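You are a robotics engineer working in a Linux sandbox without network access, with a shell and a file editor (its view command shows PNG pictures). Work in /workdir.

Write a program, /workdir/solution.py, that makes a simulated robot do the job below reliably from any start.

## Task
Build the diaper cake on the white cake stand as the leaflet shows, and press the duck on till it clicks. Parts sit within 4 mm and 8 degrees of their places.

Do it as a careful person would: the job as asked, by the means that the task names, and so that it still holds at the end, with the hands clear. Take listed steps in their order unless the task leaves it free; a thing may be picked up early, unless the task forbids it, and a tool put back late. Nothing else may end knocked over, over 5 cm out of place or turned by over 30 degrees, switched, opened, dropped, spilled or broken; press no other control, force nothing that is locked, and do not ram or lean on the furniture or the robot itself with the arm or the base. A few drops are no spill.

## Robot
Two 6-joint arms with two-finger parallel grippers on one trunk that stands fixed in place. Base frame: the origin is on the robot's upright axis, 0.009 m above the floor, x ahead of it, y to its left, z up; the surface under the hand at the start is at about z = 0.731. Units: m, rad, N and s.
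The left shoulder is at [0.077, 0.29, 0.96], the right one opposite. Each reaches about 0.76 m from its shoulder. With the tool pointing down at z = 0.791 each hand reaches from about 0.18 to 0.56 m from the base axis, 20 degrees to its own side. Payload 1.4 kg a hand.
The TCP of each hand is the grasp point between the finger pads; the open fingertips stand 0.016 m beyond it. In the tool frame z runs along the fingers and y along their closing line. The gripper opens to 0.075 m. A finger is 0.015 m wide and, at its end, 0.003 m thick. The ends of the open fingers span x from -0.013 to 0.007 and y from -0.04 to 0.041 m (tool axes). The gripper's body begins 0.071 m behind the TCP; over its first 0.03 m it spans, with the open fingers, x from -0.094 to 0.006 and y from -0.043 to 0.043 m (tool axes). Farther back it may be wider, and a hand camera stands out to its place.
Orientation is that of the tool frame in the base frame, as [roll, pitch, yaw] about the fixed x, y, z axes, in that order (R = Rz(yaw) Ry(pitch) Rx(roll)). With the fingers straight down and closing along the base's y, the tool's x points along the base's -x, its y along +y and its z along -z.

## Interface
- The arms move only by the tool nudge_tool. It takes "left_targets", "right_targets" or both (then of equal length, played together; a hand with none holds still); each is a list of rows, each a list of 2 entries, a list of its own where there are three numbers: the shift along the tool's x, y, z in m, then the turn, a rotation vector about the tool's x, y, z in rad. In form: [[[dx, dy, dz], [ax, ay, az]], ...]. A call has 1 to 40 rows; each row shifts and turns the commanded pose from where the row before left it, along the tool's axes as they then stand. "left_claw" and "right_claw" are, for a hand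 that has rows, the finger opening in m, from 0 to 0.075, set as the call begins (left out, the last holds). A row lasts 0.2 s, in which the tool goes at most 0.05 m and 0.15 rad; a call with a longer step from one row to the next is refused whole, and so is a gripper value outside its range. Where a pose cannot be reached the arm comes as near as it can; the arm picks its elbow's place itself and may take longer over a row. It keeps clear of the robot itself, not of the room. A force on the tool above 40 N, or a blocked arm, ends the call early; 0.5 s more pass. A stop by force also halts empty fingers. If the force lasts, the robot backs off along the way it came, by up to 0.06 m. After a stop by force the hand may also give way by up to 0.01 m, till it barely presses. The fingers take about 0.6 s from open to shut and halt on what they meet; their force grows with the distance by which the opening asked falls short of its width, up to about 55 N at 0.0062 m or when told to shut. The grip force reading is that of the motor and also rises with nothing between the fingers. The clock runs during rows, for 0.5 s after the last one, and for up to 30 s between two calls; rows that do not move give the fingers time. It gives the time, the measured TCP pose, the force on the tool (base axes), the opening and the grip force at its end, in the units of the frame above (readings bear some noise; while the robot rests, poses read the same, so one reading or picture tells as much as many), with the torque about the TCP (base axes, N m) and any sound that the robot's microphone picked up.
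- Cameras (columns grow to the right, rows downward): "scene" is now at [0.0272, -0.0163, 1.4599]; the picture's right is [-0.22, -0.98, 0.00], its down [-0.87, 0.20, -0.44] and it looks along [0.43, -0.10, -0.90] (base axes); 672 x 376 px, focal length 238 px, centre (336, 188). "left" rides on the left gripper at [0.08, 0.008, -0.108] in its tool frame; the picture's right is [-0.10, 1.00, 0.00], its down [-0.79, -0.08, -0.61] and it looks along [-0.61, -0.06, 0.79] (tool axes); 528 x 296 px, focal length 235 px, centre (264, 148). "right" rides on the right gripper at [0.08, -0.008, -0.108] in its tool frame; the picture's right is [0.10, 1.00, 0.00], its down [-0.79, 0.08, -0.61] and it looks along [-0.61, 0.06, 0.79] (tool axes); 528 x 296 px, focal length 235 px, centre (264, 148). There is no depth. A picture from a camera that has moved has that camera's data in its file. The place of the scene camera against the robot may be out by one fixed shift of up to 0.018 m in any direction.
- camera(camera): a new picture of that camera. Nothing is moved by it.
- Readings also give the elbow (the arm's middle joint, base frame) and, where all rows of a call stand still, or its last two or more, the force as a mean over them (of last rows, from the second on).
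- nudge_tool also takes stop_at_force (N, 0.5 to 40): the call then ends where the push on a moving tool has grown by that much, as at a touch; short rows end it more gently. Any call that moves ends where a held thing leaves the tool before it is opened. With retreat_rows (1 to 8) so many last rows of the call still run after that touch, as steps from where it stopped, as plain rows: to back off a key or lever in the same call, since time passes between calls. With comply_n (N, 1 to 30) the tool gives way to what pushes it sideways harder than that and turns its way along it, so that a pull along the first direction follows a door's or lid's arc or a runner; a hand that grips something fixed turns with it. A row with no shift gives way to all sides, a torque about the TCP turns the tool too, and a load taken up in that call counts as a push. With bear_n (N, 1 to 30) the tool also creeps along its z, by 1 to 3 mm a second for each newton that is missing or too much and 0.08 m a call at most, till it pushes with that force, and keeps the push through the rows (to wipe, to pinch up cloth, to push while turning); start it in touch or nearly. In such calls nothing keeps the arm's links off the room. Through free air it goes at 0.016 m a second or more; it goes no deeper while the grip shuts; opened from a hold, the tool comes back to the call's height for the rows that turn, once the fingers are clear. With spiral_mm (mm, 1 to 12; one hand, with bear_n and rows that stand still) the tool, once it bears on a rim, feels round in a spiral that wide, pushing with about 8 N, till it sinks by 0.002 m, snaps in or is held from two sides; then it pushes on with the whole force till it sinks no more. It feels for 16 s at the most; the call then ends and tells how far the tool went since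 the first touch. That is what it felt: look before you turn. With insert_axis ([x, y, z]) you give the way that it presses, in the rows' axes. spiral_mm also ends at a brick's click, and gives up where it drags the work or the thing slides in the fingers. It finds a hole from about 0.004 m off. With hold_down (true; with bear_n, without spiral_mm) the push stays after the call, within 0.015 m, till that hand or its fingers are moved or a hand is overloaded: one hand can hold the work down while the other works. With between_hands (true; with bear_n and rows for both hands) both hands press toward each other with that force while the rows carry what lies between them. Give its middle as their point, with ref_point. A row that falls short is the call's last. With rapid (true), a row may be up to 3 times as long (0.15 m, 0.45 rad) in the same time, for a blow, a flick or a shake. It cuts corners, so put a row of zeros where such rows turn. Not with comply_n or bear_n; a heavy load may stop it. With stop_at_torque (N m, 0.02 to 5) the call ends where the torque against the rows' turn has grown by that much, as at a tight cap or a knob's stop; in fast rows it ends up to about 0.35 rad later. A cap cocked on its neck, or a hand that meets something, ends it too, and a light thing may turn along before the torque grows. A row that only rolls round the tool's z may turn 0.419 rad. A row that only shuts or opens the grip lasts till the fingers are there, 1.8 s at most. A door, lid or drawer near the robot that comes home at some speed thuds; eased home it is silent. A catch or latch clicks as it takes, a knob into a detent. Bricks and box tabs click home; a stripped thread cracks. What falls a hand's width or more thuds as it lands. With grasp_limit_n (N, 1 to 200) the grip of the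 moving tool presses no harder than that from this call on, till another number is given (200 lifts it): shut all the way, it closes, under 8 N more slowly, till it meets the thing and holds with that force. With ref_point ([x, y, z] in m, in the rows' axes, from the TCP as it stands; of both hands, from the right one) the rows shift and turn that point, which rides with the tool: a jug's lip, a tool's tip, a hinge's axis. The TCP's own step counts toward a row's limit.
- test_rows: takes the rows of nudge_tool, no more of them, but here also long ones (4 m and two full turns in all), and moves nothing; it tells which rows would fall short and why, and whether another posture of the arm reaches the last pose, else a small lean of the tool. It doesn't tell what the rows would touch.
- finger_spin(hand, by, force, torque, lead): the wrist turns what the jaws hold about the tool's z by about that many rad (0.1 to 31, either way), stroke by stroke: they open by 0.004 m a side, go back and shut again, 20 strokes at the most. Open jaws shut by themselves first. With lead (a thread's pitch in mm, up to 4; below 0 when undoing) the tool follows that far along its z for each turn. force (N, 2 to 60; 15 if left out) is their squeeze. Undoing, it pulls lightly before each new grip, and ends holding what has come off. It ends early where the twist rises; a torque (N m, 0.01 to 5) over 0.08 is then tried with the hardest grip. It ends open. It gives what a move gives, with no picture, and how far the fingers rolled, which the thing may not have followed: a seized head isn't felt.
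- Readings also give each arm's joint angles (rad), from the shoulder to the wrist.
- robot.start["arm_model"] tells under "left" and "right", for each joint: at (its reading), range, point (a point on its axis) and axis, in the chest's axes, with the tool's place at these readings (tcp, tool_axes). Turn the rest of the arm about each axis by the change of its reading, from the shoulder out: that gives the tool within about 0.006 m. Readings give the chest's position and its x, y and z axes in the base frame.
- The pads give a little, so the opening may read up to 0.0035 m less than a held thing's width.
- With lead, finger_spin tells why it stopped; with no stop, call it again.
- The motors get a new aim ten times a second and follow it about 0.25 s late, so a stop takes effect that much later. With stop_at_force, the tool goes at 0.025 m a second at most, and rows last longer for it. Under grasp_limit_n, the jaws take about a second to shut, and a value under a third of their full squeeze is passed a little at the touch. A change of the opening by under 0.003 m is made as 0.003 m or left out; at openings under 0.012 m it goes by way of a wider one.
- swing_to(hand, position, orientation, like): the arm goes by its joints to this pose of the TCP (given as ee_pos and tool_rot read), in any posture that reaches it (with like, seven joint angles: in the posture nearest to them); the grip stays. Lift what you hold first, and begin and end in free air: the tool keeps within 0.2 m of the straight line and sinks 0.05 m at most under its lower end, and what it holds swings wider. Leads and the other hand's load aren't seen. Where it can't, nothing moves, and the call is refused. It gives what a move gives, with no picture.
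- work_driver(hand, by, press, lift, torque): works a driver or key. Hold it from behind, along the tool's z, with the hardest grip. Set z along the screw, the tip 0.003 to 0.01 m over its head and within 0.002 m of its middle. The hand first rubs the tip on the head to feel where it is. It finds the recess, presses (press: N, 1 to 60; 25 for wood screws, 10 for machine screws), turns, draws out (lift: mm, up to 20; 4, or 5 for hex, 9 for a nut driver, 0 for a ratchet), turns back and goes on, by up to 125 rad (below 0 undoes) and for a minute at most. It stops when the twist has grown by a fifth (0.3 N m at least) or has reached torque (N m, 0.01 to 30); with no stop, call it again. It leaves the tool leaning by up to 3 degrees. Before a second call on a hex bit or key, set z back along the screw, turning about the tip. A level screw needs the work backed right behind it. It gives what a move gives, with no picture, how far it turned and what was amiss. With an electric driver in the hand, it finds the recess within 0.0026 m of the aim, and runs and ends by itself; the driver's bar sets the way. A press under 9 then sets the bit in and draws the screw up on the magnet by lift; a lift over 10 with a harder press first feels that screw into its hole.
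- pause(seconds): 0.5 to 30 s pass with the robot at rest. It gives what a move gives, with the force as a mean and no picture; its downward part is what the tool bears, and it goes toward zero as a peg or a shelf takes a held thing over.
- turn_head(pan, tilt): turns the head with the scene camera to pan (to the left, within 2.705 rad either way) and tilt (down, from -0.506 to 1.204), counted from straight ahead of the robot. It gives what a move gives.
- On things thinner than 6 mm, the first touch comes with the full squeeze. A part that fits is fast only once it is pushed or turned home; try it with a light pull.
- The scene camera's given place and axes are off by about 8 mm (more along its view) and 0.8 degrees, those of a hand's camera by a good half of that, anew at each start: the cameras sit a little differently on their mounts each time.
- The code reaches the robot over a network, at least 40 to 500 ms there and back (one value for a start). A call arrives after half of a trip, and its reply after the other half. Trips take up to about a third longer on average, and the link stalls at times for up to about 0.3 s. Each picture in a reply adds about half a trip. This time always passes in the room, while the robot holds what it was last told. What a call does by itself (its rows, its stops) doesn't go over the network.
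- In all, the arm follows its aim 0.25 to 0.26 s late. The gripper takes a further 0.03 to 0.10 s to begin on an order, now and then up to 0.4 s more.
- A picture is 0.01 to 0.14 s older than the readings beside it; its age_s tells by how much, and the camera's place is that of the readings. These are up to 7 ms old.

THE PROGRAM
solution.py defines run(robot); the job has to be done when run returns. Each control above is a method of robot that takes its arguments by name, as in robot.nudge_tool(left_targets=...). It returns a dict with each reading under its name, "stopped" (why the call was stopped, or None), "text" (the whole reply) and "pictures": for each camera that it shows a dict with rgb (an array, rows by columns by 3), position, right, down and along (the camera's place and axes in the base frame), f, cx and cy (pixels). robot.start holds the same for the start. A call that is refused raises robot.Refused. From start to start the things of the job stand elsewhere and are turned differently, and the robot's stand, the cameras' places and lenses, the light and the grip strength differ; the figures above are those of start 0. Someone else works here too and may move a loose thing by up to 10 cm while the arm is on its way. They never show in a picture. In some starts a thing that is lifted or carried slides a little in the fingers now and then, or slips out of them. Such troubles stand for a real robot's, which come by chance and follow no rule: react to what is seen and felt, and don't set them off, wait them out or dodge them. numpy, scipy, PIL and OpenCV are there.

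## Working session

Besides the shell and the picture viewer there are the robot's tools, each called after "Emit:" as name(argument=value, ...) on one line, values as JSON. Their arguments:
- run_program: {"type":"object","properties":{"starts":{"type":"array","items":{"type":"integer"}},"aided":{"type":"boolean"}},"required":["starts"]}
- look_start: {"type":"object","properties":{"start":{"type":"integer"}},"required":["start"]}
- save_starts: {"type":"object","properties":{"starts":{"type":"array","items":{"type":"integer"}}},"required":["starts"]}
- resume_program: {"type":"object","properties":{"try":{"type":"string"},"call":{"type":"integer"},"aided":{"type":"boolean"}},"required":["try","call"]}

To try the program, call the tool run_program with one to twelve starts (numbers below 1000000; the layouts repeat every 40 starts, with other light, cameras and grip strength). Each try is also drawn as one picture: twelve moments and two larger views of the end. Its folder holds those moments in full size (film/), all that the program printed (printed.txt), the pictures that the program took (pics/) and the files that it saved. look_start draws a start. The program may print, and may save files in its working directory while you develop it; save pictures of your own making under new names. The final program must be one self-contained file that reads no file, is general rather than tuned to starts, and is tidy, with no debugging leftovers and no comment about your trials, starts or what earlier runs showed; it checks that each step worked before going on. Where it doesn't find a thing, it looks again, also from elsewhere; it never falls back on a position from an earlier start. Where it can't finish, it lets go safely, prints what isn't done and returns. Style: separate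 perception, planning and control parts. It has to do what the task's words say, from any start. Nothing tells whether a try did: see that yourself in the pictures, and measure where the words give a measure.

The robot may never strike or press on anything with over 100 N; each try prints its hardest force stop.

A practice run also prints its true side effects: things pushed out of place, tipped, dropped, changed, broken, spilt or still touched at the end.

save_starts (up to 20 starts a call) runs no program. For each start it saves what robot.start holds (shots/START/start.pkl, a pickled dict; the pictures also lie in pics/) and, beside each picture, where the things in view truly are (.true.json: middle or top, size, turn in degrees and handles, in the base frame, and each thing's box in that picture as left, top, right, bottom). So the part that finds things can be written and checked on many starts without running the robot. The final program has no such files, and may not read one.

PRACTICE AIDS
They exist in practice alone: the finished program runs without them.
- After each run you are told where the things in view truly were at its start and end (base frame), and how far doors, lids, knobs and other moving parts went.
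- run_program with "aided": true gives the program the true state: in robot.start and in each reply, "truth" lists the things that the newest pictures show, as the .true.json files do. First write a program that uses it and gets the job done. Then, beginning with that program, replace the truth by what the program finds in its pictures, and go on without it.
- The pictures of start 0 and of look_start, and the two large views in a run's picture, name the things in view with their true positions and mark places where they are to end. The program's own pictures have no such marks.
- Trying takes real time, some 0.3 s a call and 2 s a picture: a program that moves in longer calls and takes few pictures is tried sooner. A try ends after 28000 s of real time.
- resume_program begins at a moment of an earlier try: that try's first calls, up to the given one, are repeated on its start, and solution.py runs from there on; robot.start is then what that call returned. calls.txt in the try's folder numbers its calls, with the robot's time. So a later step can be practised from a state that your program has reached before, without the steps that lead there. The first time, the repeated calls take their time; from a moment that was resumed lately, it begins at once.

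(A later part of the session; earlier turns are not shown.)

View /workdir/v/a.png

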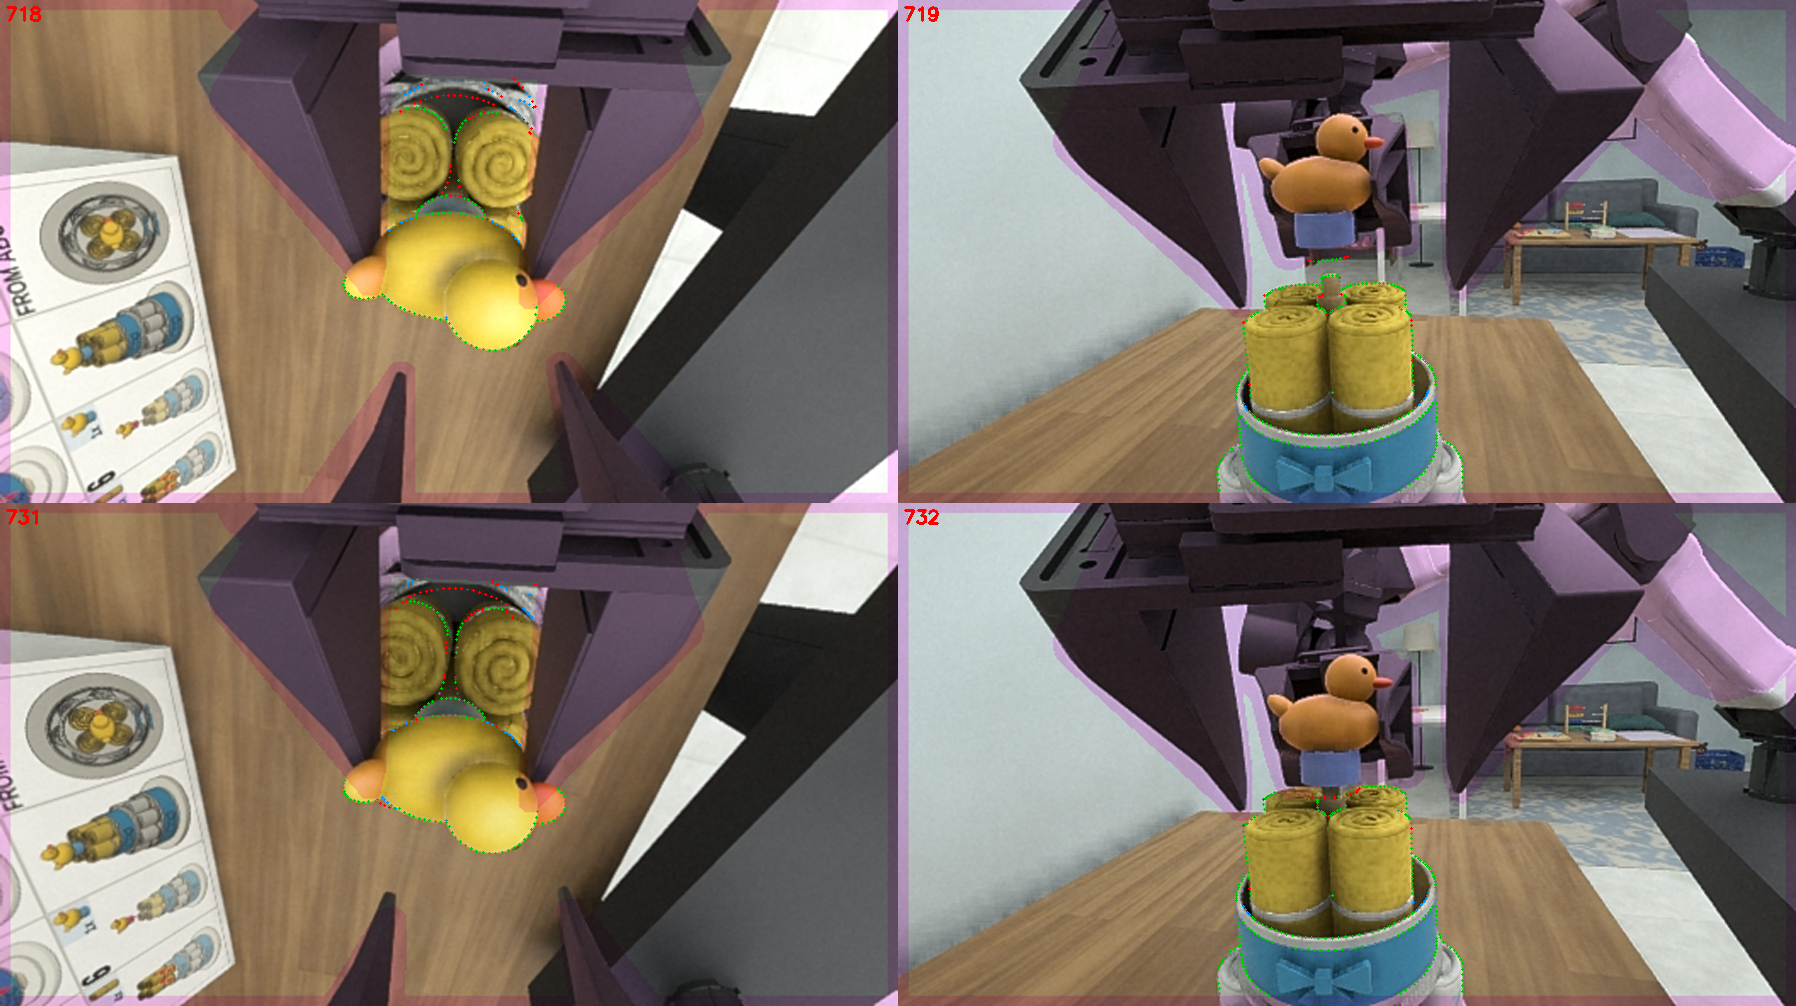

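```bash
cd /workdir && cat src/p1_see.py
```

```text
# ======================================================================================
# Perception: one Kalman filter holds the errors of arms and cameras and the parts' poses.
# Each picture corrects it by how far the parts' outlines lie from where they are expected.
# ======================================================================================

def on_table(spread, yaw=0.0):
    """Uncertainty of a pose that can only slide and turn on its support."""
    return np.array([spread, spread, 0, 0, 0, yaw])


def all_ways(spread, angle):
    return np.repeat([spread, angle], 3)


class Belief:
    """Mean and covariance of all small corrections, in slots of six numbers."""

    def __init__(self):
        self.mean, self.cov = np.zeros(0), np.zeros((0, 0))

    @property
    def state(self):
        return self.mean.copy(), self.cov.copy()

    @state.setter
    def state(self, state):
        self.mean, self.cov = state[0].copy(), state[1].copy()

    def new_slot(self, spread):
        slot = len(self.mean) + np.arange(6)
        self.mean, self.cov = np.pad(self.mean, (0, 6)), np.pad(self.cov, (0, 6))
        self.loosen([slot], spread)
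        return slot

    def loosen(self, slots, spread):
        """Allows for one unknown change that all these slots share."""
        for a in slots:
            for b in slots:
                self.cov[a, b] += np.square(spread)

    def restart(self, slot, spread):
        self.mean[slot] = self.cov[slot] = self.cov[:, slot] = 0
        self.loosen([slot], spread)

    def effect(self, slot, origin, axes=np.eye(3)):
        """The world motion (shift at the world's origin, turn) per unit of each number."""
        motion = np.zeros((6, len(self.mean)))
        motion[:3, slot[:3]] = motion[3:, slot[3:]] = axes
        motion[:3, slot[3:]] = np.cross(origin, axes.T).T
        return motion


class ArmModel:
    """Where an arm truly is, given its readings."""

    def __init__(self, belief, side):
        self.belief, self.side = belief, side
        self.nominal_shoulder = shift(.06, .3 * SIDES[side], .96 - TABLE_HEIGHT)
        self.shoulder_slot = belief.new_slot([.003, .003, .003, .015, .015, 0])
        self.offset_slot = belief.new_slot([.012, .015, .02, .03, .03, .03])
        self.slack_slot = belief.new_slot([.0015, .0007, .0007, .001, .002, .002])
        self.sag_slot = belief.new_slot([0, .006, .006, .01, .01, .01])
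        self.tool_slot = belief.new_slot(all_ways(.002, .01))
        self.joints, self.gap = np.zeros(6), WIDE_OPEN
        self.slack = np.zeros(6)  # from -1 to 1: which way each joint moved last
        self.mount = None  # the hand camera in the tool frame
        self.calibrated = False
        self.setbacks = []  # joint angles at which something went wrong

    @property
    def shoulder(self):
        return displaced(self.nominal_shoulder, self.belief.mean[self.shoulder_slot])

    @property
    def tool_error(self):
        return displaced(np.eye(4), self.belief.mean[self.tool_slot])

    @property
    def tool(self):
        return self.frames(self.joints, self.slack)[6]

    @staticmethod
    def levers(joints):
        """The lever with which the hand's weight turns each joint."""
        frames = link_frames(joints)
        axes = np.stack([frames[..., i, :3, axis] for i, axis in enumerate(JOINT_AXES)], -2)
        arm = carry(frames[..., 6, :, :], np.array([[-.025, 0, -.09]])) - frames[..., :6, :3, 3]
        return axes[..., Y] * arm[..., X] - axes[..., X] * arm[..., Y]

    def joint_errors(self, joints, slack):
        mean = self.belief.mean
        return mean[self.offset_slot] + mean[self.slack_slot] * slack + mean[self.sag_slot] * self.levers(joints)

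    def frames(self, joints, slack=0.0):
        frames = self.shoulder @ link_frames(joints + self.joint_errors(joints, slack))
        frames[..., 6, :, :] = frames[..., 6, :, :] @ self.tool_error
        return frames

    def solve(self, tool, slack=0.0):
        """The readings at which the tool truly has this pose."""
        joints = solve_joints(inverse(self.shoulder) @ tool @ inverse(self.tool_error))
        return joints - self.joint_errors(joints - self.belief.mean[self.offset_slot], slack)

    def nearest(self, tool, point):
        """This pose or, if a joint's limit forbids it, the least tilted one with the point in the same place."""
        joints, low, high = self.solve(tool), JOINT_LOW + .012, JOINT_HIGH - .012
        if (joints >= low).all() and (joints <= high).all():
            return tool

        def misfit(angles):
            pose = self.frames(angles)[6]
            return np.r_[1000 * (pose - tool)[:3] @ np.r_[point, 1], 10 * rotation_vector(inverse(tool) @ pose)]

        return self.frames(least_squares(misfit, joints.clip(low + .001, high - .001), bounds=(low, high)).x)[6]

    def effect(self):
        frames = self.frames(self.joints, self.slack)
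        motion = (self.belief.effect(self.shoulder_slot, frames[0, :3, 3])
                  + self.belief.effect(self.tool_slot, frames[6, :3, 3], frames[6, :3, :3]))
        axes = frames[range(6), :3, JOINT_AXES]
        per_joint = np.c_[np.cross(frames[:6, :3, 3], axes), axes].T
        motion[:, self.offset_slot] = per_joint
        motion[:, self.slack_slot] = per_joint * self.slack
        motion[:, self.sag_slot] = per_joint * self.levers(self.joints)
        return motion

    def pieces(self, joints=None):
        """Hand and links as groups of balls in the world."""
        frames = self.frames(self.joints, self.slack) if joints is None else self.frames(joints)
        groups = [(6, balls) for balls in hand_pieces(self.gap)] + list(LINK_BALLS.items())
        return [np.c_[carry(frames[i], balls[:, :3]), balls[:, 3]] for i, balls in groups]


class Part:
    """A part, with its pose in the world or, while held, in the holder's tool frame."""

    def __init__(self, belief, kind):
        self.belief, self.kind = belief, kind
        self.slot = belief.new_slot(np.zeros(6))
        self.anchor = self.pivot = self.holder = None
        self.seat = None  # its place in the cake, while it is there
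        self.lost_at = None  # the seat at which it went missing
        self.oriented = kind not in RINGS  # a ring's yaw is known only once its bow is seen
        self.inspected = False  # whether a ring's bow has been looked for since it was set down
        self.placings = 0

    def lose(self):
        self.lost_at = self.seat or self.lost_at
        self.anchor = self.holder = self.seat = None
        self.oriented, self.inspected = self.kind not in RINGS, False

    def put(self, pose, spread=0.0, holder=None):
        self.anchor, self.holder = pose if holder is None else inverse(holder.tool) @ pose, holder
        self.pivot = shift(*pose[:3] @ [0, 0, self.kind.height / 2, 1]) if holder is None else np.eye(4)
        self.belief.restart(self.slot, spread)

    def loosen(self, spread):
        self.belief.loosen([self.slot], spread)

    @property
    def local(self):
        return displaced(self.pivot, self.belief.mean[self.slot]) @ inverse(self.pivot) @ self.anchor

    @property
    def pose(self):
        return self.local if self.holder is None else self.holder.tool @ self.local

    @property
    def middle(self):
        return self.pose[:3] @ [0, 0, self.kind.height / 2, 1]

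    @property
    def doubt(self):
        """How it can have moved unnoticed: between the pads, or on its support."""
        if self.holder:
            return np.array([.006, .0005, .006, .02, .15, .02]) if self.kind is not DUCK else all_ways(.004, .15)
        if self.seat:
            return on_table(.0007 if self.kind in PEGGED else .004, .15 * (self.kind is DUCK))
        return on_table(.012, .15 * (self.pose[Z, Z] < .9 or self.kind is DUCK))

    def effect(self):
        if self.holder is None:
            return self.belief.effect(self.slot, self.middle)
        tool = self.holder.tool
        return self.holder.effect() + self.belief.effect(self.slot, tool[:3, 3], tool[:3, :3])


def soft_step(value):
    return 0.5 + 0.5 * np.tanh(value / 2)


def sample(image, pixels):
    pixels = pixels.astype(np.float32)
    return cv2.remap(image, pixels[..., 0], pixels[..., 1], cv2.INTER_LINEAR, borderMode=cv2.BORDER_REPLICATE)


def classify(rgb, balance):
    """How much each pixel looks like wood, white, blue, yellow and orange. A picture that shows much
    of the table, the warmest large surface, renews its camera's colour balance."""
    red, green, blue = cv2.split(cv2.GaussianBlur(rgb, (0, 0), .7))
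    warmth, tint = (red - blue) / (red + blue + 10), (green - red) / (green + red + 10)
    hue = (warmth - tint) * (abs(warmth + 2 * tint - .04) < .11) * (red > 70)
    table = (hue > .06) & (abs(hue - (.32 - balance @ [1, -1] if balance.any() else np.percentile(hue, 94))) < .11)
    if table.mean() > .1:
        balance[:] = .225 - np.median(warmth[table]), -.095 - np.median(tint[table])
    warmth, tint = warmth + balance[0], tint + balance[1]
    warm = soft_step((warmth - tint - .18) / .025)
    cold = soft_step((tint - warmth - .2) / .03) * soft_step((blue - 55) / 6)
    yellow = warm * soft_step((warmth + 2 * tint - .17) / .015)
    orange = (warm - yellow) * soft_step((-.2 - tint) / .012)
    white = (1 - warm) * (1 - cold) * soft_step((green - 70) / 8) * soft_step((warmth + tint + .19) / .02)
    return np.dstack([warm - yellow - orange, white, cold, yellow, orange]).astype(np.float32)


class View:
    """A picture, its camera and how much each pixel looks like each of the parts' colours."""

    def __init__(self, picture, name, balance, room=None):
        self.name, self.rgb, self.room = name, picture['rgb'].astype(np.float32), room
        self.size = np.array(self.rgb.shape[1::-1])
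        self.focal, self.centre = picture['f'], np.array([picture['cx'] - .5, picture['cy'] - .5])
        axes = Rotation.from_matrix(np.transpose([picture['right'], picture['down'], picture['along']]))
        self.pose = self.told_pose = shift(z=-TABLE_HEIGHT) @ make_pose(picture['position'], axes)
        self.colours = classify(self.rgb, balance)
        self.hidden = np.zeros(self.rgb.shape[:2], np.uint8)
        self.support = {}  # by part: how many edges were expected, and the share that was there

    @property
    def eye(self):
        return self.pose[:3, 3]

    def depth(self, points):
        return (points - self.eye) @ self.pose[:3, Z]

    def project(self, points):
        local = (points - self.eye) @ self.pose[:3, :3]
        return self.focal * local[..., :2] / np.maximum(local[..., 2:], 1e-3) + self.centre

    def rays(self, pixels):
        return np.c_[(pixels - self.centre) / self.focal, np.ones(len(pixels))] @ self.pose[:3, :3].T

    def index(self, pixels):
        whole = np.clip(np.rint(pixels), 0, self.size - 1).astype(int)
        return whole[..., 1], whole[..., 0]

    def shows(self, pixels):
        return self.hidden[self.index(pixels)] == 0

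    def hide(self, pieces):
        """Marks the border, and what the convex groups of balls cover, as not to be used."""
        self.hidden[:] = 1
        self.hidden[4:-4, 4:-4] = 0
        for balls in pieces:
            balls = balls[self.depth(balls[:, :3]) > balls[:, 3] + .01]
            if len(balls):
                sight = balls[:, :3] - self.eye
                across = np.cross(sight[:, None], circle(1, 0, round_angles(12)) @ self.pose[:3, :3].T)
                rims = balls[:, None, :3] + across * (balls[:, 3:] / length(across))[..., None]
                pixels = np.clip(self.project(rims.reshape(-1, 3)), -9000, 9000).astype(np.int32)
                cv2.fillConvexPoly(self.hidden, cv2.convexHull(pixels), 1)
        self.hidden = cv2.dilate(self.hidden, np.ones((5, 5), np.uint8))


def cast_rays(eye, rays, shapes):
    """Depth and colour of the first of the shapes (kind, pose) that each ray meets."""
    depth, colours = np.full(len(rays), 9.0), np.full(len(rays), WOOD)
    unit = rays / length(rays)[:, None]

    def meet(chosen, entry, met, colour):
        met = met & (entry > 0) & (entry < depth[chosen])
        depth[chosen[met]], colours[chosen[met]] = entry[met], colour

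    for kind, pose in shapes:
        middle = pose[:3, 3] + pose[:3, Z] * kind.height / 2 - eye
        chosen = np.flatnonzero(middle @ middle - (unit @ middle) ** 2 < (kind.size + .002) ** 2)
        start, way = (eye - pose[:3, 3]) @ pose[:3, :3], rays[chosen] @ pose[:3, :3] + 1e-12
        flat = way[:, X] ** 2 + way[:, Y] ** 2
        closest = -(way[:, :2] @ start[:2]) / flat
        miss = start[:2] @ start[:2] - closest ** 2 * flat
        for inner, outer, bottom, top, colour in kind.tubes:
            bore, half = np.sqrt(np.maximum(np.square([[inner], [outer]]) - miss, 0) / flat)
            ends = (np.array([[bottom], [top]]) - start[Z]) / way[:, Z]
            entry = np.maximum(closest - half, ends.min(0))
            entry = np.where(abs(entry - closest) < bore, closest + bore, entry)
            meet(chosen, entry, entry < np.minimum(closest + half, ends.max(0)), colour)
        for frame, half, colour in kind.eggs:
            origin, along = (start - frame[:3, 3]) @ frame[:3, :3] / half, way @ frame[:3, :3] / half
            a, b = np.sum(along ** 2, 1), along @ origin
            root = b * b - a * (origin @ origin - 1)
            meet(chosen, (-b - np.sqrt(abs(root))) / a, root > 0, colour)
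    return depth, colours


def outline(kind, eye, spacing):
    """Points and tangents, in the part's frame, of its rims and of its contours from the eye."""
    points, tangents = [], []
    for inner, outer, bottom, top, _ in kind.tubes:
        if np.hypot(outer - inner, top - bottom) < 1.6 * spacing:
            continue
        for radius, z in grid([inner, outer] if inner else [outer], [bottom, top]):
            angles = round_angles(int(2 * np.pi * radius / spacing) + 6)
            points.append(circle(radius, z, angles))
            tangents.append(circle(1, 0, angles + np.pi / 2))
        if length(eye[:2]) > outer:
            heights = np.linspace(bottom, top, int((top - bottom) / spacing) + 3)[1:-1]
            for sign in (1, -1):
                points.append(circle(outer, heights, heading(eye) + sign * np.arccos(outer / length(eye[:2]))))
                tangents.append(np.tile([0, 0, 1.], (len(heights), 1)))
    for frame, half, _ in kind.eggs:
        toward = (eye - frame[:3, 3]) @ frame[:3, :3] / half
        far = max(length(toward), 1.01)
        plane = np.linalg.svd(toward[None])[2][[1, 2, 0]]
        angles = round_angles(int(2 * np.pi * half.max() / spacing) + 6)
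        points.append(carry(frame, (circle(np.sqrt(1 - far ** -2), 0, angles) @ plane + toward / far ** 2) * half))
        tangents.append((circle(1, 0, angles + np.pi / 2) @ plane * half / half.max()) @ frame[:3, :3].T)
    return np.vstack(points), np.vstack(tangents)


class Edges:
    """The edges that a view should show of the shapes, and where it does show them."""

    def __init__(self, view, shapes):
        points, tangents, owner = [], [], []
        for i, (kind, pose) in enumerate(shapes):
            eye = (view.eye - pose[:3, 3]) @ pose[:3, :3]
            spacing = np.clip(3 * length(eye - [0, 0, kind.height / 2]) / view.focal, .002, .006)
            local, along = outline(kind, eye, spacing)
            points.append(carry(pose, local))
            tangents.append(along @ pose[:3, :3].T)
            owner.append(np.full(len(local), i))
        points, tangents, owner = np.vstack(points), np.vstack(tangents), np.concatenate(owner)
        pixels, depth = view.project(points), view.depth(points)
        along = view.project(points + 1e-4 * tangents) - pixels
        normals = along[:, ::-1] * [1, -1] / (length(along)[:, None] + 1e-12)
        keep = np.flatnonzero((depth > .03) & view.shows(pixels))
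        beside = pixels[keep, None] + np.array([[-1.8], [-.08], [.08], [1.8]]) * normals[keep, None]
        rays = view.rays(beside.reshape(-1, 2))
        met, colours = cast_rays(view.eye, rays, shapes)
        colours[(colours == WOOD) & ~view.room.shows_table(view.eye, rays)] = WHITE
        met, colours = met.reshape(-1, 4), colours.reshape(-1, 4)
        clean = (colours[:, 0] == colours[:, 1]) & (colours[:, 2] == colours[:, 3]) & (colours != VAGUE).all(1)
        met, colours = met[:, 1:3], colours[:, 1:3]
        clean &= (abs(met.min(1) - depth[keep]) < .005) & ((colours[:, 0] != colours[:, 1]) | (np.ptp(met, axis=1) > .015))
        keep, colours = keep[clean], np.where(colours == TAN, WOOD, colours)[clean]
        self.view, self.owner, self.points, self.depth = view, owner[keep], points[keep], depth[keep]
        self.pixels, self.normals, self.colours = pixels[keep], normals[keep], colours
        self.front = met[clean].argmin(1)
        self.bold = colours[:, 0] != colours[:, 1]
        # Seen aslant, a rounded rim lies inside the sharp one.
        facing = self.gradient()[:, :3] / length(self.gradient()[:, :3])[:, None]
        slant = np.arcsin(abs(np.sum(facing * np.array([pose[:3, Z] for _, pose in shapes])[self.owner], 1)).clip(0, 1))
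        inset = np.array([kind.rounding for kind, _ in shapes])[self.owner] * (np.sin(slant) + np.cos(slant) - 1)
        self.points += facing * (inset * (2 * self.front - 1) * (np.ptp(met[clean], axis=1) > .015))[:, None]
        self.pixels = view.project(self.points)

    def across(self, image, offsets):
        return sample(image, self.pixels[:, None] + offsets[..., None] * self.normals[:, None])

    def find(self, reach):
        """How far along its normal each edge is seen, in pixels, and whether it is seen at all."""
        rows, widest = np.arange(len(self.pixels)), np.ceil(np.max(reach))
        offsets = np.arange(-widest - 2.5, widest + 2.6, .5)

        def sides(profile, lags):
            return [sum(profile[:, 5 + sign * k:len(offsets) - 5 + sign * k] for k in lags) / len(lags)
                    for sign in (-1, 1)]

        before, after = sides(self.across(self.view.colours, offsets), (2, 3, 4, 5))
        first, second = self.colours.T
        change = ((before - after)[rows, :, first] + (after - before)[rows, :, second]) / 2
        own = np.where(self.front[:, None] == 0, before[rows, :, first], after[rows, :, second])
        step = length(np.subtract(*sides(self.across(self.view.rgb, offsets), (1, 2, 3))))
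        score = change + .5 * own * step / (step + 30) * np.where(self.bold, .4, 1)[:, None]
        relative = offsets[5:-5] / np.reshape(reach, (-1, 1))
        best = np.where(abs(relative) <= 1, score * (1 - .3 * relative ** 2), -1).argmax(1)
        found, fine = offsets[5:-5][best], np.arange(-3, 3.1, .25)
        between = (fine[1:] + fine[:-1]) / 2
        for _ in range(2):
            profile = self.across(self.view.rgb, found[:, None] + fine)
            contrast = profile[:, -9:-4].mean(1) - profile[:, 4:9].mean(1)
            slope = np.maximum(np.einsum('nkc,nc->nk', np.diff(profile, axis=1), contrast), 0)
            weight = slope ** 2 * np.exp(-(between / 2) ** 4)
            found = found + weight @ between / (weight.sum(1) + 1e-9)
        return found, score[rows, best] > np.where(self.bold, .25, .19)

    def filled(self):
        """Whether the part's own colour is seen just inside each edge."""
        rows = np.arange(len(self.pixels))
        inside = self.across(self.view.colours, 3 * (2.0 * self.front[:, None] - 1))[:, 0]
        return inside[rows, self.colours[rows, self.front]] > .5

    def gradient(self):
        """Pixels that each edge moves along its normal per unit of world motion of its part."""
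        view = self.view
        slant = np.sum(self.normals * (self.pixels - view.centre), 1) / view.focal
        pull = (view.focal / self.depth)[:, None] * np.c_[self.normals, -slant] @ view.pose[:3, :3].T
        return np.c_[pull, np.cross(self.points, pull)]


def fit_outlines(belief, view, camera, parts, limit):
    """Corrects the belief by one view. camera() gives the camera's pose and its effect matrix.
    Returns, for each part, how many of its edges were expected and the share that was there."""
    prior, spread = belief.mean.copy(), belief.cov
    roughness = np.array([part.kind.roughness for part in parts])
    for narrowing in (1, .7, .45, .25, .12, .05, 0):
        view.pose, camera_effect = camera()
        edges = Edges(view, [(part.kind, part.pose) for part in parts])
        if len(edges.owner) < 5:
            belief.mean = prior
            return {part: (0, 0.0) for part in parts}
        gradient, slopes = edges.gradient(), np.zeros((len(edges.owner), len(prior)))
        for i in np.unique(edges.owner):
            slopes[edges.owner == i] = gradient[edges.owner == i] @ (parts[i].effect() - camera_effect)
        noise = np.hypot(.3, roughness[edges.owner] * view.focal / edges.depth)
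        doubt = narrowing * np.minimum(3 * np.sqrt(abs(np.sum(slopes @ spread * slopes, 1))), limit)
        offsets, seen = edges.find(np.maximum(doubt, 1.5 + 1.5 * noise))
        crowd = 1 + np.bincount(edges.owner, seen)[edges.owner] / 25
        trust = seen * np.where(edges.bold, 1, .5 / (1 + (doubt / 4) ** 2)) / (crowd * (noise ** 2 + (doubt / 8) ** 2))
        before, left = belief.mean, offsets
        for softness in (2, 1.4, 1, 1):
            weight = trust / (1 + (left / (softness * np.maximum(2 * noise, .4 * doubt))) ** 2) ** 2
            weighted = slopes.T * weight
            cov = np.linalg.solve(np.eye(len(prior)) + spread @ (weighted @ slopes), spread)
            belief.mean = prior + cov @ (weighted @ (offsets + slopes @ (before - prior)))
            left = offsets - slopes @ (belief.mean - before)
        if doubt.max() < 2.5:
            break
    belief.cov, view.pose = (cov + cov.T) / 2, camera()[0]
    there = seen & (abs(left) < .6 + 2 * noise)
    blended = ~there & edges.filled() & (edges.colours.max(1) == WHITE)  # the backdrop may be pale, too
    worth = edges.bold * np.where(blended, .3, 1)
    expected, matched = (np.bincount(edges.owner, counts, len(parts)) for counts in (worth, worth * there))
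    return {part: (int(n), hits / max(n, 1)) for part, n, hits in zip(parts, expected, matched)}


def borne_out(support, parts):
    """How many edges of these parts were expected, and the share of them that was there."""
    edges, shares = np.reshape([support.get(part, (0, 0)) for part in parts], (-1, 2)).T
    return edges.sum(), edges @ shares / max(edges.sum(), 1)


def presence(view, shape, shapes):
    """The share of the shape that is in sight, its whole area in pixels, and the shares of what is
    in sight that have its colours and that are bare wood."""
    kind, pose = shape
    middle = pose[:3] @ [0, 0, kind.height / 2, 1]
    if view.depth(middle) < .05:
        return 0.0, 0.0, 0.0, 0.0
    steps, step = np.linspace(*np.array([-1.3, 1.3]) * kind.size * view.focal / view.depth(middle), 41, retstep=True)
    pixels = view.project(middle) + grid(steps, steps)
    depth, colours = cast_rays(view.eye, view.rays(pixels), [shape])
    coloured = np.isin(colours, (WHITE, BLUE, YELLOW))
    in_sight = coloured & view.shows(pixels) & (depth <= cast_rays(view.eye, view.rays(pixels), shapes)[0])
    if not in_sight.any():
        return 0.0, 0.0, 0.0, 0.0
    row, column = view.index(pixels[in_sight])
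    return (in_sight.sum() / coloured.sum(), coloured.sum() * step ** 2,
            view.colours[row, column, colours[in_sight]].mean(), view.colours[row, column, WOOD].mean())


def enclosure(view, shape):
    """How many points of the shape's outline border on bare wood and have such a point opposite."""
    edges = Edges(view, [shape])
    if not len(edges.owner):
        return 0.0
    outward = 1 - 2.0 * edges.front
    clear = edges.filled() & (edges.across(view.colours, outward[:, None] * [2.5, 5])[..., WOOD].min(1) > .5)
    return clear.sum() - length(outward[clear] @ edges.normals[clear])


BOW_TURNS = round_angles(360)


def bow_evidence(view, shape, shapes):
    """For each turn of a ring, how well the view shows its bow: from the side as blue that stands
    out from the ribbon, from the front as a relief on it."""
    kind, pose = shape
    width, height = view.size
    depth, colours = (a.reshape(width, height).T
                      for a in cast_rays(view.eye, view.rays(grid(range(width), range(height))), shapes))
    half_width, proud, middle, half_height = BOW_SIZES[kind]
    bows = pose @ turn(Z, BOW_TURNS + BOW) @ shift(kind.tubes[-1][1], 0, middle)

    out, along, up = grid(np.linspace(-.0004, proud, 5), np.linspace(-1, 1, 61), np.linspace(-1, 1, 15)).T
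    points = carry(bows, np.c_[out, half_width * along, up * (.004 + (half_height - .004) * abs(along))])
    row, column = view.index(view.project(points))
    pixels = np.sort(np.where(view.depth(points) < depth[row, column], row * width + column, 0))
    gain = (3 * view.colours[..., BLUE] - 1).clip(-1, 1) * (view.hidden == 0) * ~ndimage.binary_dilation(colours == BLUE)
    standing_out = np.sum(gain.ravel()[pixels[:, 1:]] * (np.diff(pixels) > 0), 1)

    knot, tip = np.array([.004, .002]), np.array([half_width + .001, half_height + .0015])
    wing = [knot, tip, tip * [1, -1], knot * [1, -1], knot]
    corners = np.c_[np.full(10, proud + .0005), np.vstack([wing, np.multiply(wing, [-1, 1])])]
    points = carry(bows, np.vstack([np.linspace(a, b, 10, endpoint=False) for a, b in zip(corners, corners[1:])]))
    steps = np.diff(view.project(points), axis=1)
    pixels = view.project(points[:, 1:]) - steps / 2
    ribbon = ndimage.binary_erosion((colours == BLUE) & (view.hidden == 0), iterations=2)
    slopes = np.dstack(np.gradient(np.log(cv2.GaussianBlur(view.rgb.sum(2), (0, 0), .7) + 30)))
    grain = np.median(np.r_[length(slopes[ribbon]), .01]) + .001
    rise = abs(np.sum(sample(slopes, pixels) * steps * [1, -1], -1)) / (grain * length(steps) + 1e-9)
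    in_sight = ribbon[view.index(pixels)] & (view.depth(points[:, 1:]) < depth[view.index(pixels)])
    frontal = np.interp(abs(heading(carry(inverse(bows), view.eye[None])[:, 0])), [10 * DEG, 72 * DEG], [1, 0])
    relief = frontal * np.sum((6 * np.tanh(rise / 6) - 1.8) * length(steps) * in_sight, 1)
    return ndimage.gaussian_filter1d(np.maximum(standing_out + relief, -15), 1.2, mode='wrap')


def best_motion(view, shapes, motions):
    """The number of the rigid motion of the shapes that best lays their outlines on the picture."""
    edges = Edges(view, shapes)
    pixels, normals, (first, second) = edges.pixels[edges.bold], edges.normals[edges.bold], edges.colours[edges.bold].T
    rays = view.rays(np.r_[pixels - 3 * normals, pixels + 3 * normals])
    points = view.eye + rays * np.tile(edges.depth[edges.bold], 2)[:, None]
    right, wrong = np.r_[first, second], np.r_[second, first]
    scores = []
    for motion in motions:
        row, column = view.index(view.project(carry(motion, points)))
        scores.append(np.sum((view.colours[row, column, right] - view.colours[row, column, wrong])
                             * (view.hidden[row, column] == 0)))
    return np.argmax(scores)


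def rough_turn(view, shapes):
    """The turn of the camera that best lays the outlines on the picture."""
    turns = grid(np.arange(-.15, .151, .015), np.arange(-.15, .151, .015), np.arange(-.1, .11, .05)) @ view.pose[:3, :3].T
    return turns[best_motion(view, shapes, (view.pose @ inverse(displaced(view.pose, [0, 0, 0, *each])) for each in turns))]


FINGER_CONTOUR = np.array([[6.5, 23.3, -55.3], [7.5, 19.5, -46], [7.2, 6.2, -14], [7.1, 1.6, 13],
                           [4.5, .2, 16], [-9, 0, 13.4], [-57.3, 2.3, -43.8]]) / 1000


def finger_contour(gap):
    """Points and tangents of the fingers' contour as the hand's own camera sees it."""
    points, tangents = [], []
    for sign in (1, -1):
        corners = (FINGER_CONTOUR + [0, gap / 2, 0]) * [1, sign, 1]
        for start, end, count in zip(corners, corners[1:], (6, 14, 6, 1, 3, 10)[:6 if gap > .03 else 4]):
            points.append(start + (.05 + .9 * (np.arange(count)[:, None] + .5) / count) * (end - start))
            tangents.append(np.tile(sign * (end - start), (count, 1)))
    return np.vstack(points), np.vstack(tangents)


def fit_mount(told, shots):
    """The hand camera's true pose in the tool frame, from (view, finger gap) pairs."""
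    scale, step = all_ways(.0035, .005), np.zeros(6)
    contours = [finger_contour(gap) for _, gap in shots]

    def project(view, points, at):
        view.pose = displaced(told, at * scale)
        return view.project(points)

    for reach in (24, 14, 8, 5, 3):
        matches = []
        for (view, _), (points, tangents) in zip(shots, contours):
            pixels = project(view, points, step)
            along = project(view, points + 1e-3 * tangents, step) - pixels
            normals = along[:, ::-1] * [-1, 1] / length(along)[:, None]
            offsets = np.arange(-reach - 2, reach + 2.1, .25)
            grey = sample(view.rgb.mean(2), pixels[:, None] + offsets[:, None] * normals[:, None])
            rise = np.maximum(grey[:, 12:-4] - grey[:, 4:-12], 0) * soft_step((85 - grey[:, :-16]) / 10)
            weight = rise ** 2 * (abs(np.arange(rise.shape[1]) - rise.argmax(1)[:, None]) < 8)
            found = pixels + normals * (weight @ offsets[8:-8] / (weight.sum(1) + 1e-9))[:, None]
            matches.append((view, points, found, normals * (rise.max(1) > 15)[:, None]))

        def misfit(at):
            return np.concatenate([np.sum((project(v, p, at) - f) * n, 1) / .4 for v, p, f, n in matches] + [at])

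        step = least_squares(misfit, step, loss='soft_l1', f_scale=max(1, reach / 3)).x
    return displaced(told, step * scale)
```

```bash
cd /workdir && cat src/p4_control.py
```

```text
# ======================================================================================
# Control: friction makes each joint trail its aim, so the aim leads by what was last needed.
# ======================================================================================

class Arm:
    PLAY = np.array([.004, .012, .011, .008, .007, .006])
    STIFFNESS = np.array([80, 80, 80, 11, 10, 10])  # N m per rad
    ROW_SHIFT, ROW_TURN, MOST_ROWS = 0.048, 0.145, 32

    def __init__(self, world, side):
        self.world, self.side, self.model = world, side, world.arms[side]
        self.aim, self.wanted = self.model.joints.copy(), self.model.joints.copy()
        self.way = np.ones(6, int)  # the way that each joint was last driven
        self.moved = np.zeros(6, bool)  # the joints that the last move drove
        self.lead = np.array([0 * self.PLAY, self.PLAY, -self.PLAY])  # by way, then by joint
        self.reply = world.robot.start

    @staticmethod
    def steps(path):
        tools = link_frames(np.asarray(path))[:, 6]
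        moves = inverse(tools[:-1]) @ tools[1:]
        return np.stack([moves[:, :3, 3], rotation_vector(moves)], 1)

    def row_counts(self, path):
        return (length(self.steps(path)) / [self.ROW_SHIFT, self.ROW_TURN]).max(1)

    def send(self, aims, claw=None, rest=0, **options):
        """Drives the aim through these joint angles. Tells whether the call ran to its end."""
        path = [self.aim]
        for aim in aims:
            count = int(1.1 * self.row_counts([path[-1], aim])[0]) + 1
            path += list(np.linspace(path[-1], aim, count + 1)[1:])
        path += [path[-1]] * rest
        if claw is not None:
            options[self.side + '_claw'] = float(np.clip(claw, 0, WIDE_OPEN))
        for first in range(0, len(path) - 1, self.MOST_ROWS):
            stretch = path[first:first + self.MOST_ROWS + 1]
            options[self.side + '_targets'] = self.steps(stretch).round(7).tolist()
            self.reply = self.world.robot.nudge_tool(**options)
            self.world.read(self.reply)
            self.aim = stretch[-1]
            if self.reply['stopped'] or any('out of reach' in key for key in self.reply):
                self.wanted = self.model.joints.copy()
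                self.aim = self.wanted + (0 if self.reply['stopped'] else self.lead[self.way, range(6)])
                return False
        return True

    def drive(self, path, free=True, **options):
        """Takes the joints through these angles, one row each. In free air it learns the leads."""
        aims, turning_point = [], self.model.joints
        moved = np.zeros(6, bool)
        for joints in path:
            going = abs(joints - turning_point) > .003
            self.way = np.where(going, np.sign(joints - turning_point), self.way).astype(int)
            turning_point, moved = np.where(going, joints, turning_point), moved | going
            aims.append(np.where(moved, joints + self.lead[self.way, range(6)], self.aim))
        self.wanted, self.moved = np.array(path[-1]), moved
        done = self.send(np.clip(aims, JOINT_LOW - .005, JOINT_HIGH + .005), **options)
        self.model.slack = self.way.astype(float)
        if done and free:
            self.learn()
        return done

    def learn(self):
        teachable = self.moved & (self.aim > JOINT_LOW) & (self.aim < JOINT_HIGH)
        self.lead[self.way, range(6)] += .6 * teachable * np.clip(self.wanted - self.model.joints, -.02, .02)
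        self.lead = self.lead.clip(-.045, .045)

    def follow(self, corners, pace=1.0, **options):
        """Goes along straight lines in joint space, easing in and out."""
        corners = np.vstack([self.model.joints, corners])
        dense = np.vstack([corners[:1]] + [np.linspace(a, b, 9)[1:] for a, b in zip(corners, corners[1:])])
        covered_rows = np.r_[0, np.cumsum(self.row_counts(dense) + 1e-9)]
        count = int(covered_rows[-1] / (.8 * pace)) + 3
        speeds = np.minimum(np.minimum(np.arange(count), np.arange(count)[::-1]) + .7, 2.5)
        marks = np.cumsum(speeds) / speeds.sum() * covered_rows[-1]
        return self.drive(np.transpose([np.interp(marks, covered_rows, column) for column in dense.T]), **options)

    @property
    def load(self):
        return next((part for part in self.world.parts if part.holder is self.model), None)

    def check(self, done):
        why = self.reply['stopped'] or 'out of reach'
        for part in self.world.parts:
            if part.holder and ('left the tool' in why or part.holder.gap < GRIPS[part.kind].held[0]):
                part.lose()
                raise Slipped(f'the {part.kind.name} has slipped out of the fingers')
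        if not done:
            raise self.setback(f'the {self.side} arm did not get there: {why}')

    def setback(self, why):
        """A failure, whose posture later plans will avoid."""
        self.model.setbacks.append(self.model.joints)
        return Failed(why)

    def travel(self, goal, **options):
        """Goes to these joint angles, clear of everything. Tells whether there was a way."""
        path = Space(self.world, self.model, with_other_arm=True, with_load=True).path(goal)
        if path is not None:
            self.check(self.follow(path, .7 if self.load else 1, **options))
        return path is not None

    def park(self):
        goal = park_joints(self.side)
        if abs(goal - self.model.joints).max() > .1 and not self.travel(goal):
            raise Failed(f'the {self.side} arm finds no way back')

    def glide(self, tool, step=0.007, start=None, **options):
        """Moves the tool along a straight line to this pose."""
        start = self.model.tool if start is None else start
        move = np.r_[tool[:3, 3] - start[:3, 3], rotation_vector(tool @ inverse(start))]
        count = int(max(length(move[:3]), .12 * length(move[3:])) / step) + 1
        tools = np.array([displaced(start, share * move) for share in np.linspace(0, 1, count + 1)[1:]])
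        self.check(self.drive(self.model.solve(tools, self.way_between(start, tool)), **options))

    def way_between(self, start, end):
        change = self.model.solve(end) - self.model.solve(start)
        return np.where(abs(change) > .003, np.sign(change), self.way)

    def miss(self, tool, point=(0, 0, 0)):
        """How far a point that rides with the tool is from where this tool pose would have it."""
        return ((self.model.tool - tool) @ np.r_[point, 1])[:3]

    def settle(self, tool, tolerance, point=(0, 0, 0), upright_weight=0.5, tries=8):
        """Runs up to the pose, each joint the way it turns for going down, till the tool is there."""
        way = self.way_between(tool, shift(z=-.03) @ tool)
        joints = self.model.solve(tool, way)
        for attempt in range(tries):
            near = length(self.miss(tool, point) * [1, 1, upright_weight]) < tolerance * (1 + .1 * attempt)
            if near and (self.way == way)[1:4].all():
                break
            self.check(self.drive([joints - back * way * self.PLAY for back in (1, 1, .6, .25, 0)]))

    def lower(self, tool, depth):
        """Goes straight down from this pose in ever shorter stages, until something holds the tool up.
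        Tells how far above the end it has stayed."""
        lead = self.lead.copy()
        for left in (.085, .06, .036, .018, .008, .003, 0):
            if left < depth - .004 or not left:
                goal = shift(z=left - depth) @ tool
                self.glide(goal, min(.005, .0015 + left / 8), free=False)
                for _ in range(2):
                    if self.miss(goal)[Z] > (.005 if left else .0025):
                        self.learn()
                        self.glide(goal, .002, free=False)
                if self.miss(goal)[Z] > .005:
                    break
                if left:
                    self.learn()
        short = self.miss(shift(z=-depth) @ tool)[Z]
        if short > .003:
            self.lead = lead
        return short

    def feel_round(self, depth):
        """Circles ever wider with a light push down. Tells whether the tool has sunk that far."""
        start = self.model.tool
        for radius in (.0012, .002, .0028, .0036, .0045):
            spiral = circle(radius * np.minimum(np.arange(1, 15) / 3, 1), -.007, np.arange(14) * 30 * DEG)
            self.check(self.drive(self.model.solve(shift(*np.vstack([spiral, [0, 0, -.007]]).T) @ start), free=False))
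            if self.miss(start)[Z] < -depth:
                return True
        return False

    def push_down(self, point, forces):
        """Presses a point of the tool straight down, harder and harder, and eases off again: each
        joint is wound up like a spring by its share of the load. It ends at the duck's click."""
        frames, relaxed = self.model.frames(self.model.joints), self.aim
        axes = frames[range(6), :3, JOINT_AXES]
        wind_up = -np.cross(axes, carry(frames[6], point[None]) - frames[:6, :3, 3])[:, Z] / self.STIFFNESS
        for force in forces:
            before, loaded = self.model.tool, self.model.joints
            done = self.send(np.linspace(self.aim, relaxed + force * wind_up, 5)[1:], rest=2)
            if self.reply['stopped']:  # the aim is then where the joints stood before they sprang back
                self.aim = loaded
            if self.world.clicked or not done or length(self.miss(before, point)) > .008:
                break
        self.check(self.send(np.linspace(self.aim, relaxed, 9)[1:], rest=1))

    def grip(self, opening, force=200):
        self.check(self.send([], claw=opening, rest=1, grasp_limit_n=force))
```

```bash
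cd /workdir && sed -n 130,373p src/p2_world.py
```

```text
    def shows_table(self, eye, rays):
        """Which rays end on the bare table, rather than on the pale wall, floor or leaflet."""
        return self.bare[self.cells(eye - rays * eye[Z] / np.minimum(rays[:, Z:], -1e-3))[:2]]


class Explanation(NamedTuple):
    """Something that may have happened unnoticed, and what it takes to believe it."""
    witnesses: list  # the parts whose outlines tell of it
    allow: Callable  # loosens the belief accordingly
    needless: float = 0.85  # the share of those outlines with which it is not even tried
    reach: int = 36  # how many pixels away the outlines are then looked for
    least_edges: int = 15
    least_share: float = 0.45


WORK_AREA = 0.45  # how far from the stand parts are likely to be


class World:
    """What is known about the arms and the parts, and the looking that keeps it up to date."""

    def __init__(self, robot):
        self.robot, self.belief = robot, Belief()
        self.arms = {side: ArmModel(self.belief, side) for side in SIDES}
        self.head_slot = self.belief.new_slot(all_ways(.012, .012))
        self.belief.loosen([self.head_slot] + [arm.shoulder_slot for arm in self.arms.values()], [0, 0, .007, 0, 0, 0])
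        self.inventory = [Part(self.belief, kind) for kind in KINDS for _ in range(kind.count)]
        self.stand, self.room = self.inventory[0], None
        self.clicked = False  # whether the duck has been heard to click
        self.balances = {name: np.zeros(2) for name in ('scene', *SIDES)}
        self.read(robot.start)
        for side, arm in self.arms.items():
            tool = arm.nominal_shoulder @ link_frames(arm.joints)[6]
            arm.mount = inverse(tool) @ View(robot.start['pictures'][side], side, self.balances[side]).pose

    def read(self, reply):
        for side, arm in self.arms.items():
            tool = make_pose(reply[side + '_ee_pos'], Rotation.from_euler('xyz', reply[side + '_tool_rot']))
            joints = solve_joints(inverse(arm.nominal_shoulder) @ shift(z=-TABLE_HEIGHT) @ tool)
            self.belief.loosen([arm.offset_slot], .0012 * np.sqrt(abs(joints - arm.joints)))
            arm.joints, arm.gap = joints, reply[side + '_finger_gap']
        if any(sound in (reply.get('heard') or '') for sound in ('click', 'snap')):
            self.clicked |= any(length(duck.middle - self.stand.middle - [0, 0, .128]) < .02 for duck in self.of(DUCK))

    @property
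    def parts(self):
        return [part for part in self.inventory if part.anchor is not None]

    @property
    def missing(self):
        return [part for part in self.inventory if part.anchor is None]

    @property
    def cake(self):
        return [part for part in self.parts if part.seat or part is self.stand]

    def of(self, kind):
        return [part for part in self.parts if part.kind is kind]

    def shapes(self, without=()):
        return [(part.kind, part.pose) for part in self.parts if part not in without]

    def camera(self, view):
        """The true pose of the view's camera, and how the belief moves it."""
        if view.name in self.arms:
            arm = self.arms[view.name]
            return arm.tool @ arm.mount, arm.effect()
        pose = displaced(view.told_pose, self.belief.mean[self.head_slot])
        return pose, self.belief.effect(self.head_slot, pose[:3, 3])

    def picture(self, name):
        view = View(self.robot.camera(camera=name)['pictures'][name], name, self.balances[name], self.room)
        view.pose = self.camera(view)[0]
        pieces = [piece + [0, 0, 0, .0003 if arm.side == name else .002 if arm.calibrated else .012]
                  for arm in self.arms.values() for piece in arm.pieces()[:3 if arm.side == name else None]]
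        if view.eye[X] < SHELF_BALLS[:, X].max():
            pieces.append(SHELF_BALLS + [0, 0, self.arms['left'].shoulder[Z, 3], 0])
        view.hide(pieces)
        return view

    def fit(self, view, limit=18):
        return fit_outlines(self.belief, view, lambda: self.camera(view), self.parts, limit)

    def gone(self, view):
        """The parts in whose place the view shows bare table. A laden stand is never given up."""
        shapes, gone = self.shapes(), []
        for part, shape in zip(self.parts, shapes):
            (in_sight, _, _, bare), (edges, share) = presence(view, shape, shapes), borne_out(view.support, [part])
            if in_sight > .25 and bare > .78 - .4 * in_sight and (edges < 20 or share < .6):
                gone.append(part)
        return [part for part in gone if not part.holder and (part is not self.stand or len(self.cake) == 1)]

    def adopt(self, part, pose):
        part.put(pose)
        if self.of(STAND) and part.lost_at and length((pose - part.lost_at.pose)[:3, 3]) < .8 * part.kind.radius:
            part.seat = part.lost_at
        part.loosen(part.doubt * (.5 if part.seat else 2.5))
        if self.of(STAND) and part.kind in RINGS and length(pose[:3, 3] - self.stand.pose[:3, 3]) < STAND.radius + part.kind.radius:
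            part.loosen([0, 0, .004, .07, .07, 0])  # it may lean on the stand

    def fallen_poses(self, view, part):
        """Where a part that went missing at or on the way to its seat may be, other than on the table."""
        seat = part.lost_at
        if not seat or not self.of(STAND) or any(other.seat is seat for other in self.parts):
            return []
        slides = shift(*grid(*[np.arange(-.05, .051, .004)] * 2).T)
        return [slides[best_motion(view, [(BAND, seat.pose)], slides)] @ seat.pose if part.kind is BAND else seat.pose]

    def in_work_area(self, spots):
        return length(spots - self.stand.middle[:2]) < WORK_AREA if self.of(STAND) else length(spots) < np.inf

    def open_spots(self):
        """The spots of the table that the stand does not cover."""
        spots = self.room.spots
        return spots[length(spots - self.stand.middle[:2]) > STAND.radius + .01] if self.of(STAND) else spots

    def candidates(self, view, part):
        """The (likelihood, pose) pairs at which the view may show a missing part."""
        found, spots = [(.3, pose) for pose in self.fallen_poses(view, part)], self.open_spots()
        near = spots[self.in_work_area(spots)]
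        for template, weight in zip(templates(part.kind), (1, .8, .8)):
            known = self.shapes()
            for area in (near, near, spots):
                score, pose = detect(view, part.kind, template, area, known)
                known.append((part.kind, pose))
                found += [(score * weight * (1 if self.in_work_area(pose[:2, 3]) else .4), pose)] * int(score > .15)
        return found

    def merit(self, view, part, pose):
        """How well a close view and the overview bear out the part near this pose, or 0 if it is not
        to be trusted. Much else is white, so a diaper roll also has to stand out from the table.
        Seen lengthwise a lying roll looks much like a standing one, which is the likelier."""
        before = self.belief.state
        self.adopt(part, pose)
        edges, share = self.fit(view, 10)[part]
        shape, trusted, overview = (part.kind, part.pose), edges > 25 and share > .65, self.room.view
        overview.pose = self.camera(overview)[0]
        in_sight, _, matching, _ = presence(overview, shape, self.shapes())
        matching = .9 if in_sight < .5 or part.seat else matching
        if not part.seat:
            trusted &= presence(view, shape, self.shapes())[2] > .72 and matching > .5
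        if part.kind is DIAPER and not part.seat:
            trusted &= share > .75 and enclosure(view, shape) > (13 if self.in_work_area(pose[:2, 3]) else 27)
        self.belief.state = before
        view.pose = self.camera(view)[0]
        part.lose()
        return trusted * (share + matching + .1 * (part.kind in ROLLS) * pose[Z, Z])

    def search(self, view):
        """Forgets the parts that are gone from their places, and looks for all that are missing.
        Returns the (kind, spot) pairs that deserve a closer look, the likeliest first."""
        close, hunches, spots = view.name != 'scene', [], []
        for part in self.gone(view):
            part.lose()
        self.room.bare = self.room.table  # a missing part has been mapped as clutter
        for part in self.missing:
            if not close and part.kind is not DUCK:
                score, pose = detect(view, part.kind, templates(part.kind)[0], self.open_spots(), self.shapes())
                if score > (.68 if part.kind is DIAPER else .55):
                    self.adopt(part, pose)
        for part in self.missing:
            if all(part.kind is not kind for _, kind, _ in hunches):
                found = self.candidates(view, part)
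                merits = [close and self.merit(view, part, pose) for _, pose in found]
                if any(merits):
                    self.adopt(part, found[np.argmax(merits)][1])
                else:
                    hunches += [(score, part.kind, pose) for score, pose in found]
        if self.parts:
            self.fit(view, 10 if close else 3)
        self.room.map_clutter(self.shapes())
        for _, kind, pose in sorted(hunches, key=lambda hunch: -hunch[0]):
            spot = pose[:2] @ [0, 0, kind.height / 2, 1]
            if all(length(spot - other) > .06 or kind is not sought for sought, other in spots):
                spots.append((kind, spot))
        return spots

    def survey(self):
        """Takes stock of the table with the scene camera. The arms should be out of its way."""
        view = self.look('scene', self.stand) if self.stand in self.parts else self.picture('scene')
        self.room = view.room = Room(view)
        return self.search(view)

    def loosen_cake(self, whole, each=0.0):
        """Allows for the stand having slid and turned with all that is on it, and for that having shifted."""
        self.belief.loosen([part.slot for part in self.cake], on_table(whole))
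        spin = np.zeros(len(self.belief.mean))
        for part in self.cake:
            spin[part.slot] = 5 * whole * np.r_[np.cross([0, 0, 1], part.middle - self.stand.middle), 0, 0, 1]
            part.loosen(on_table(each * bool(part.seat)))
        self.belief.cov += np.outer(spin, spin)

    def follow_cake(self, view):
        """Shifts the whole cake to where the view shows it."""
        steps = grid(*[np.arange(-.12, .121, .005)] * 2, [0])
        best = best_motion(view, [(part.kind, part.pose) for part in self.cake], shift(*steps.T))
        for part in self.cake:
            self.belief.mean[part.slot[:3]] += steps[best]
        self.loosen_cake(.006)

    def explanations(self, view, suspect):
        """What may have happened if some parts fit the view badly, the likeliest first."""
        if view.name in self.arms:
            yield Explanation(self.parts, lambda: self.belief.loosen([self.arms[view.name].offset_slot], .008), reach=30)
        if suspect is self.stand:
            if borne_out(view.support, self.cake)[0] > 40:
                yield Explanation(self.cake, lambda: self.loosen_cake(.008), least_edges=30, least_share=.6)
                yield Explanation(self.cake, lambda: self.follow_cake(view), .5, 18, least_edges=60, least_share=.75)
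        elif suspect and suspect.holder and suspect.holder.side != view.name:
            yield Explanation([suspect], lambda: self.belief.loosen([suspect.holder.offset_slot], .01), reach=30)
        elif suspect:
            least, far = (.7, all_ways(.004, .1)) if suspect.seat else (.45, 0)
            yield Explanation([suspect], lambda: suspect.loosen(suspect.doubt), least_share=least)
            yield Explanation([suspect], lambda: suspect.loosen(2.5 * suspect.doubt + far), .6, 70, least_share=least)
        for part in self.parts:
            if part not in (suspect, self.stand) and not part.holder and view.support[part][0] > 30:
                yield Explanation([part], lambda: part.loosen(part.doubt), .45, least_share=.7)

    def look(self, name, suspect=None):
        """Corrects the belief by a new picture. The suspect part may have been moved or have slid in
        the fingers; that is believed if the picture then fits clearly better."""
        view = self.picture(name)
        if name in self.arms and not self.arms[name].calibrated:
            turning, cov = self.arms[name].effect()[3:], self.belief.cov
            gain = cov @ turning.T @ np.linalg.inv(turning @ cov @ turning.T + np.eye(3) * .01 ** 2)
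            self.belief.mean += gain @ rough_turn(view, self.shapes())
            self.arms[name].calibrated = True
        prior = self.belief.state
        view.support = self.fit(view)
        for witnesses, allow, needless, reach, least_edges, least_share in self.explanations(view, suspect):
            share = borne_out(view.support, witnesses)[1]
            if share < needless:
                best, self.belief.state = self.belief.state, prior
                view.pose = self.camera(view)[0]
                allow()
                loosened, support = self.belief.state, self.fit(view, reach)
                edges, new_share = borne_out(support, witnesses)
                if edges >= least_edges and new_share > max(share + (.1 if witnesses[1:] else .15), least_share):
                    view.support, prior = support, loosened
                else:
                    self.belief.state = best
        view.pose = self.camera(view)[0]
        return view
```

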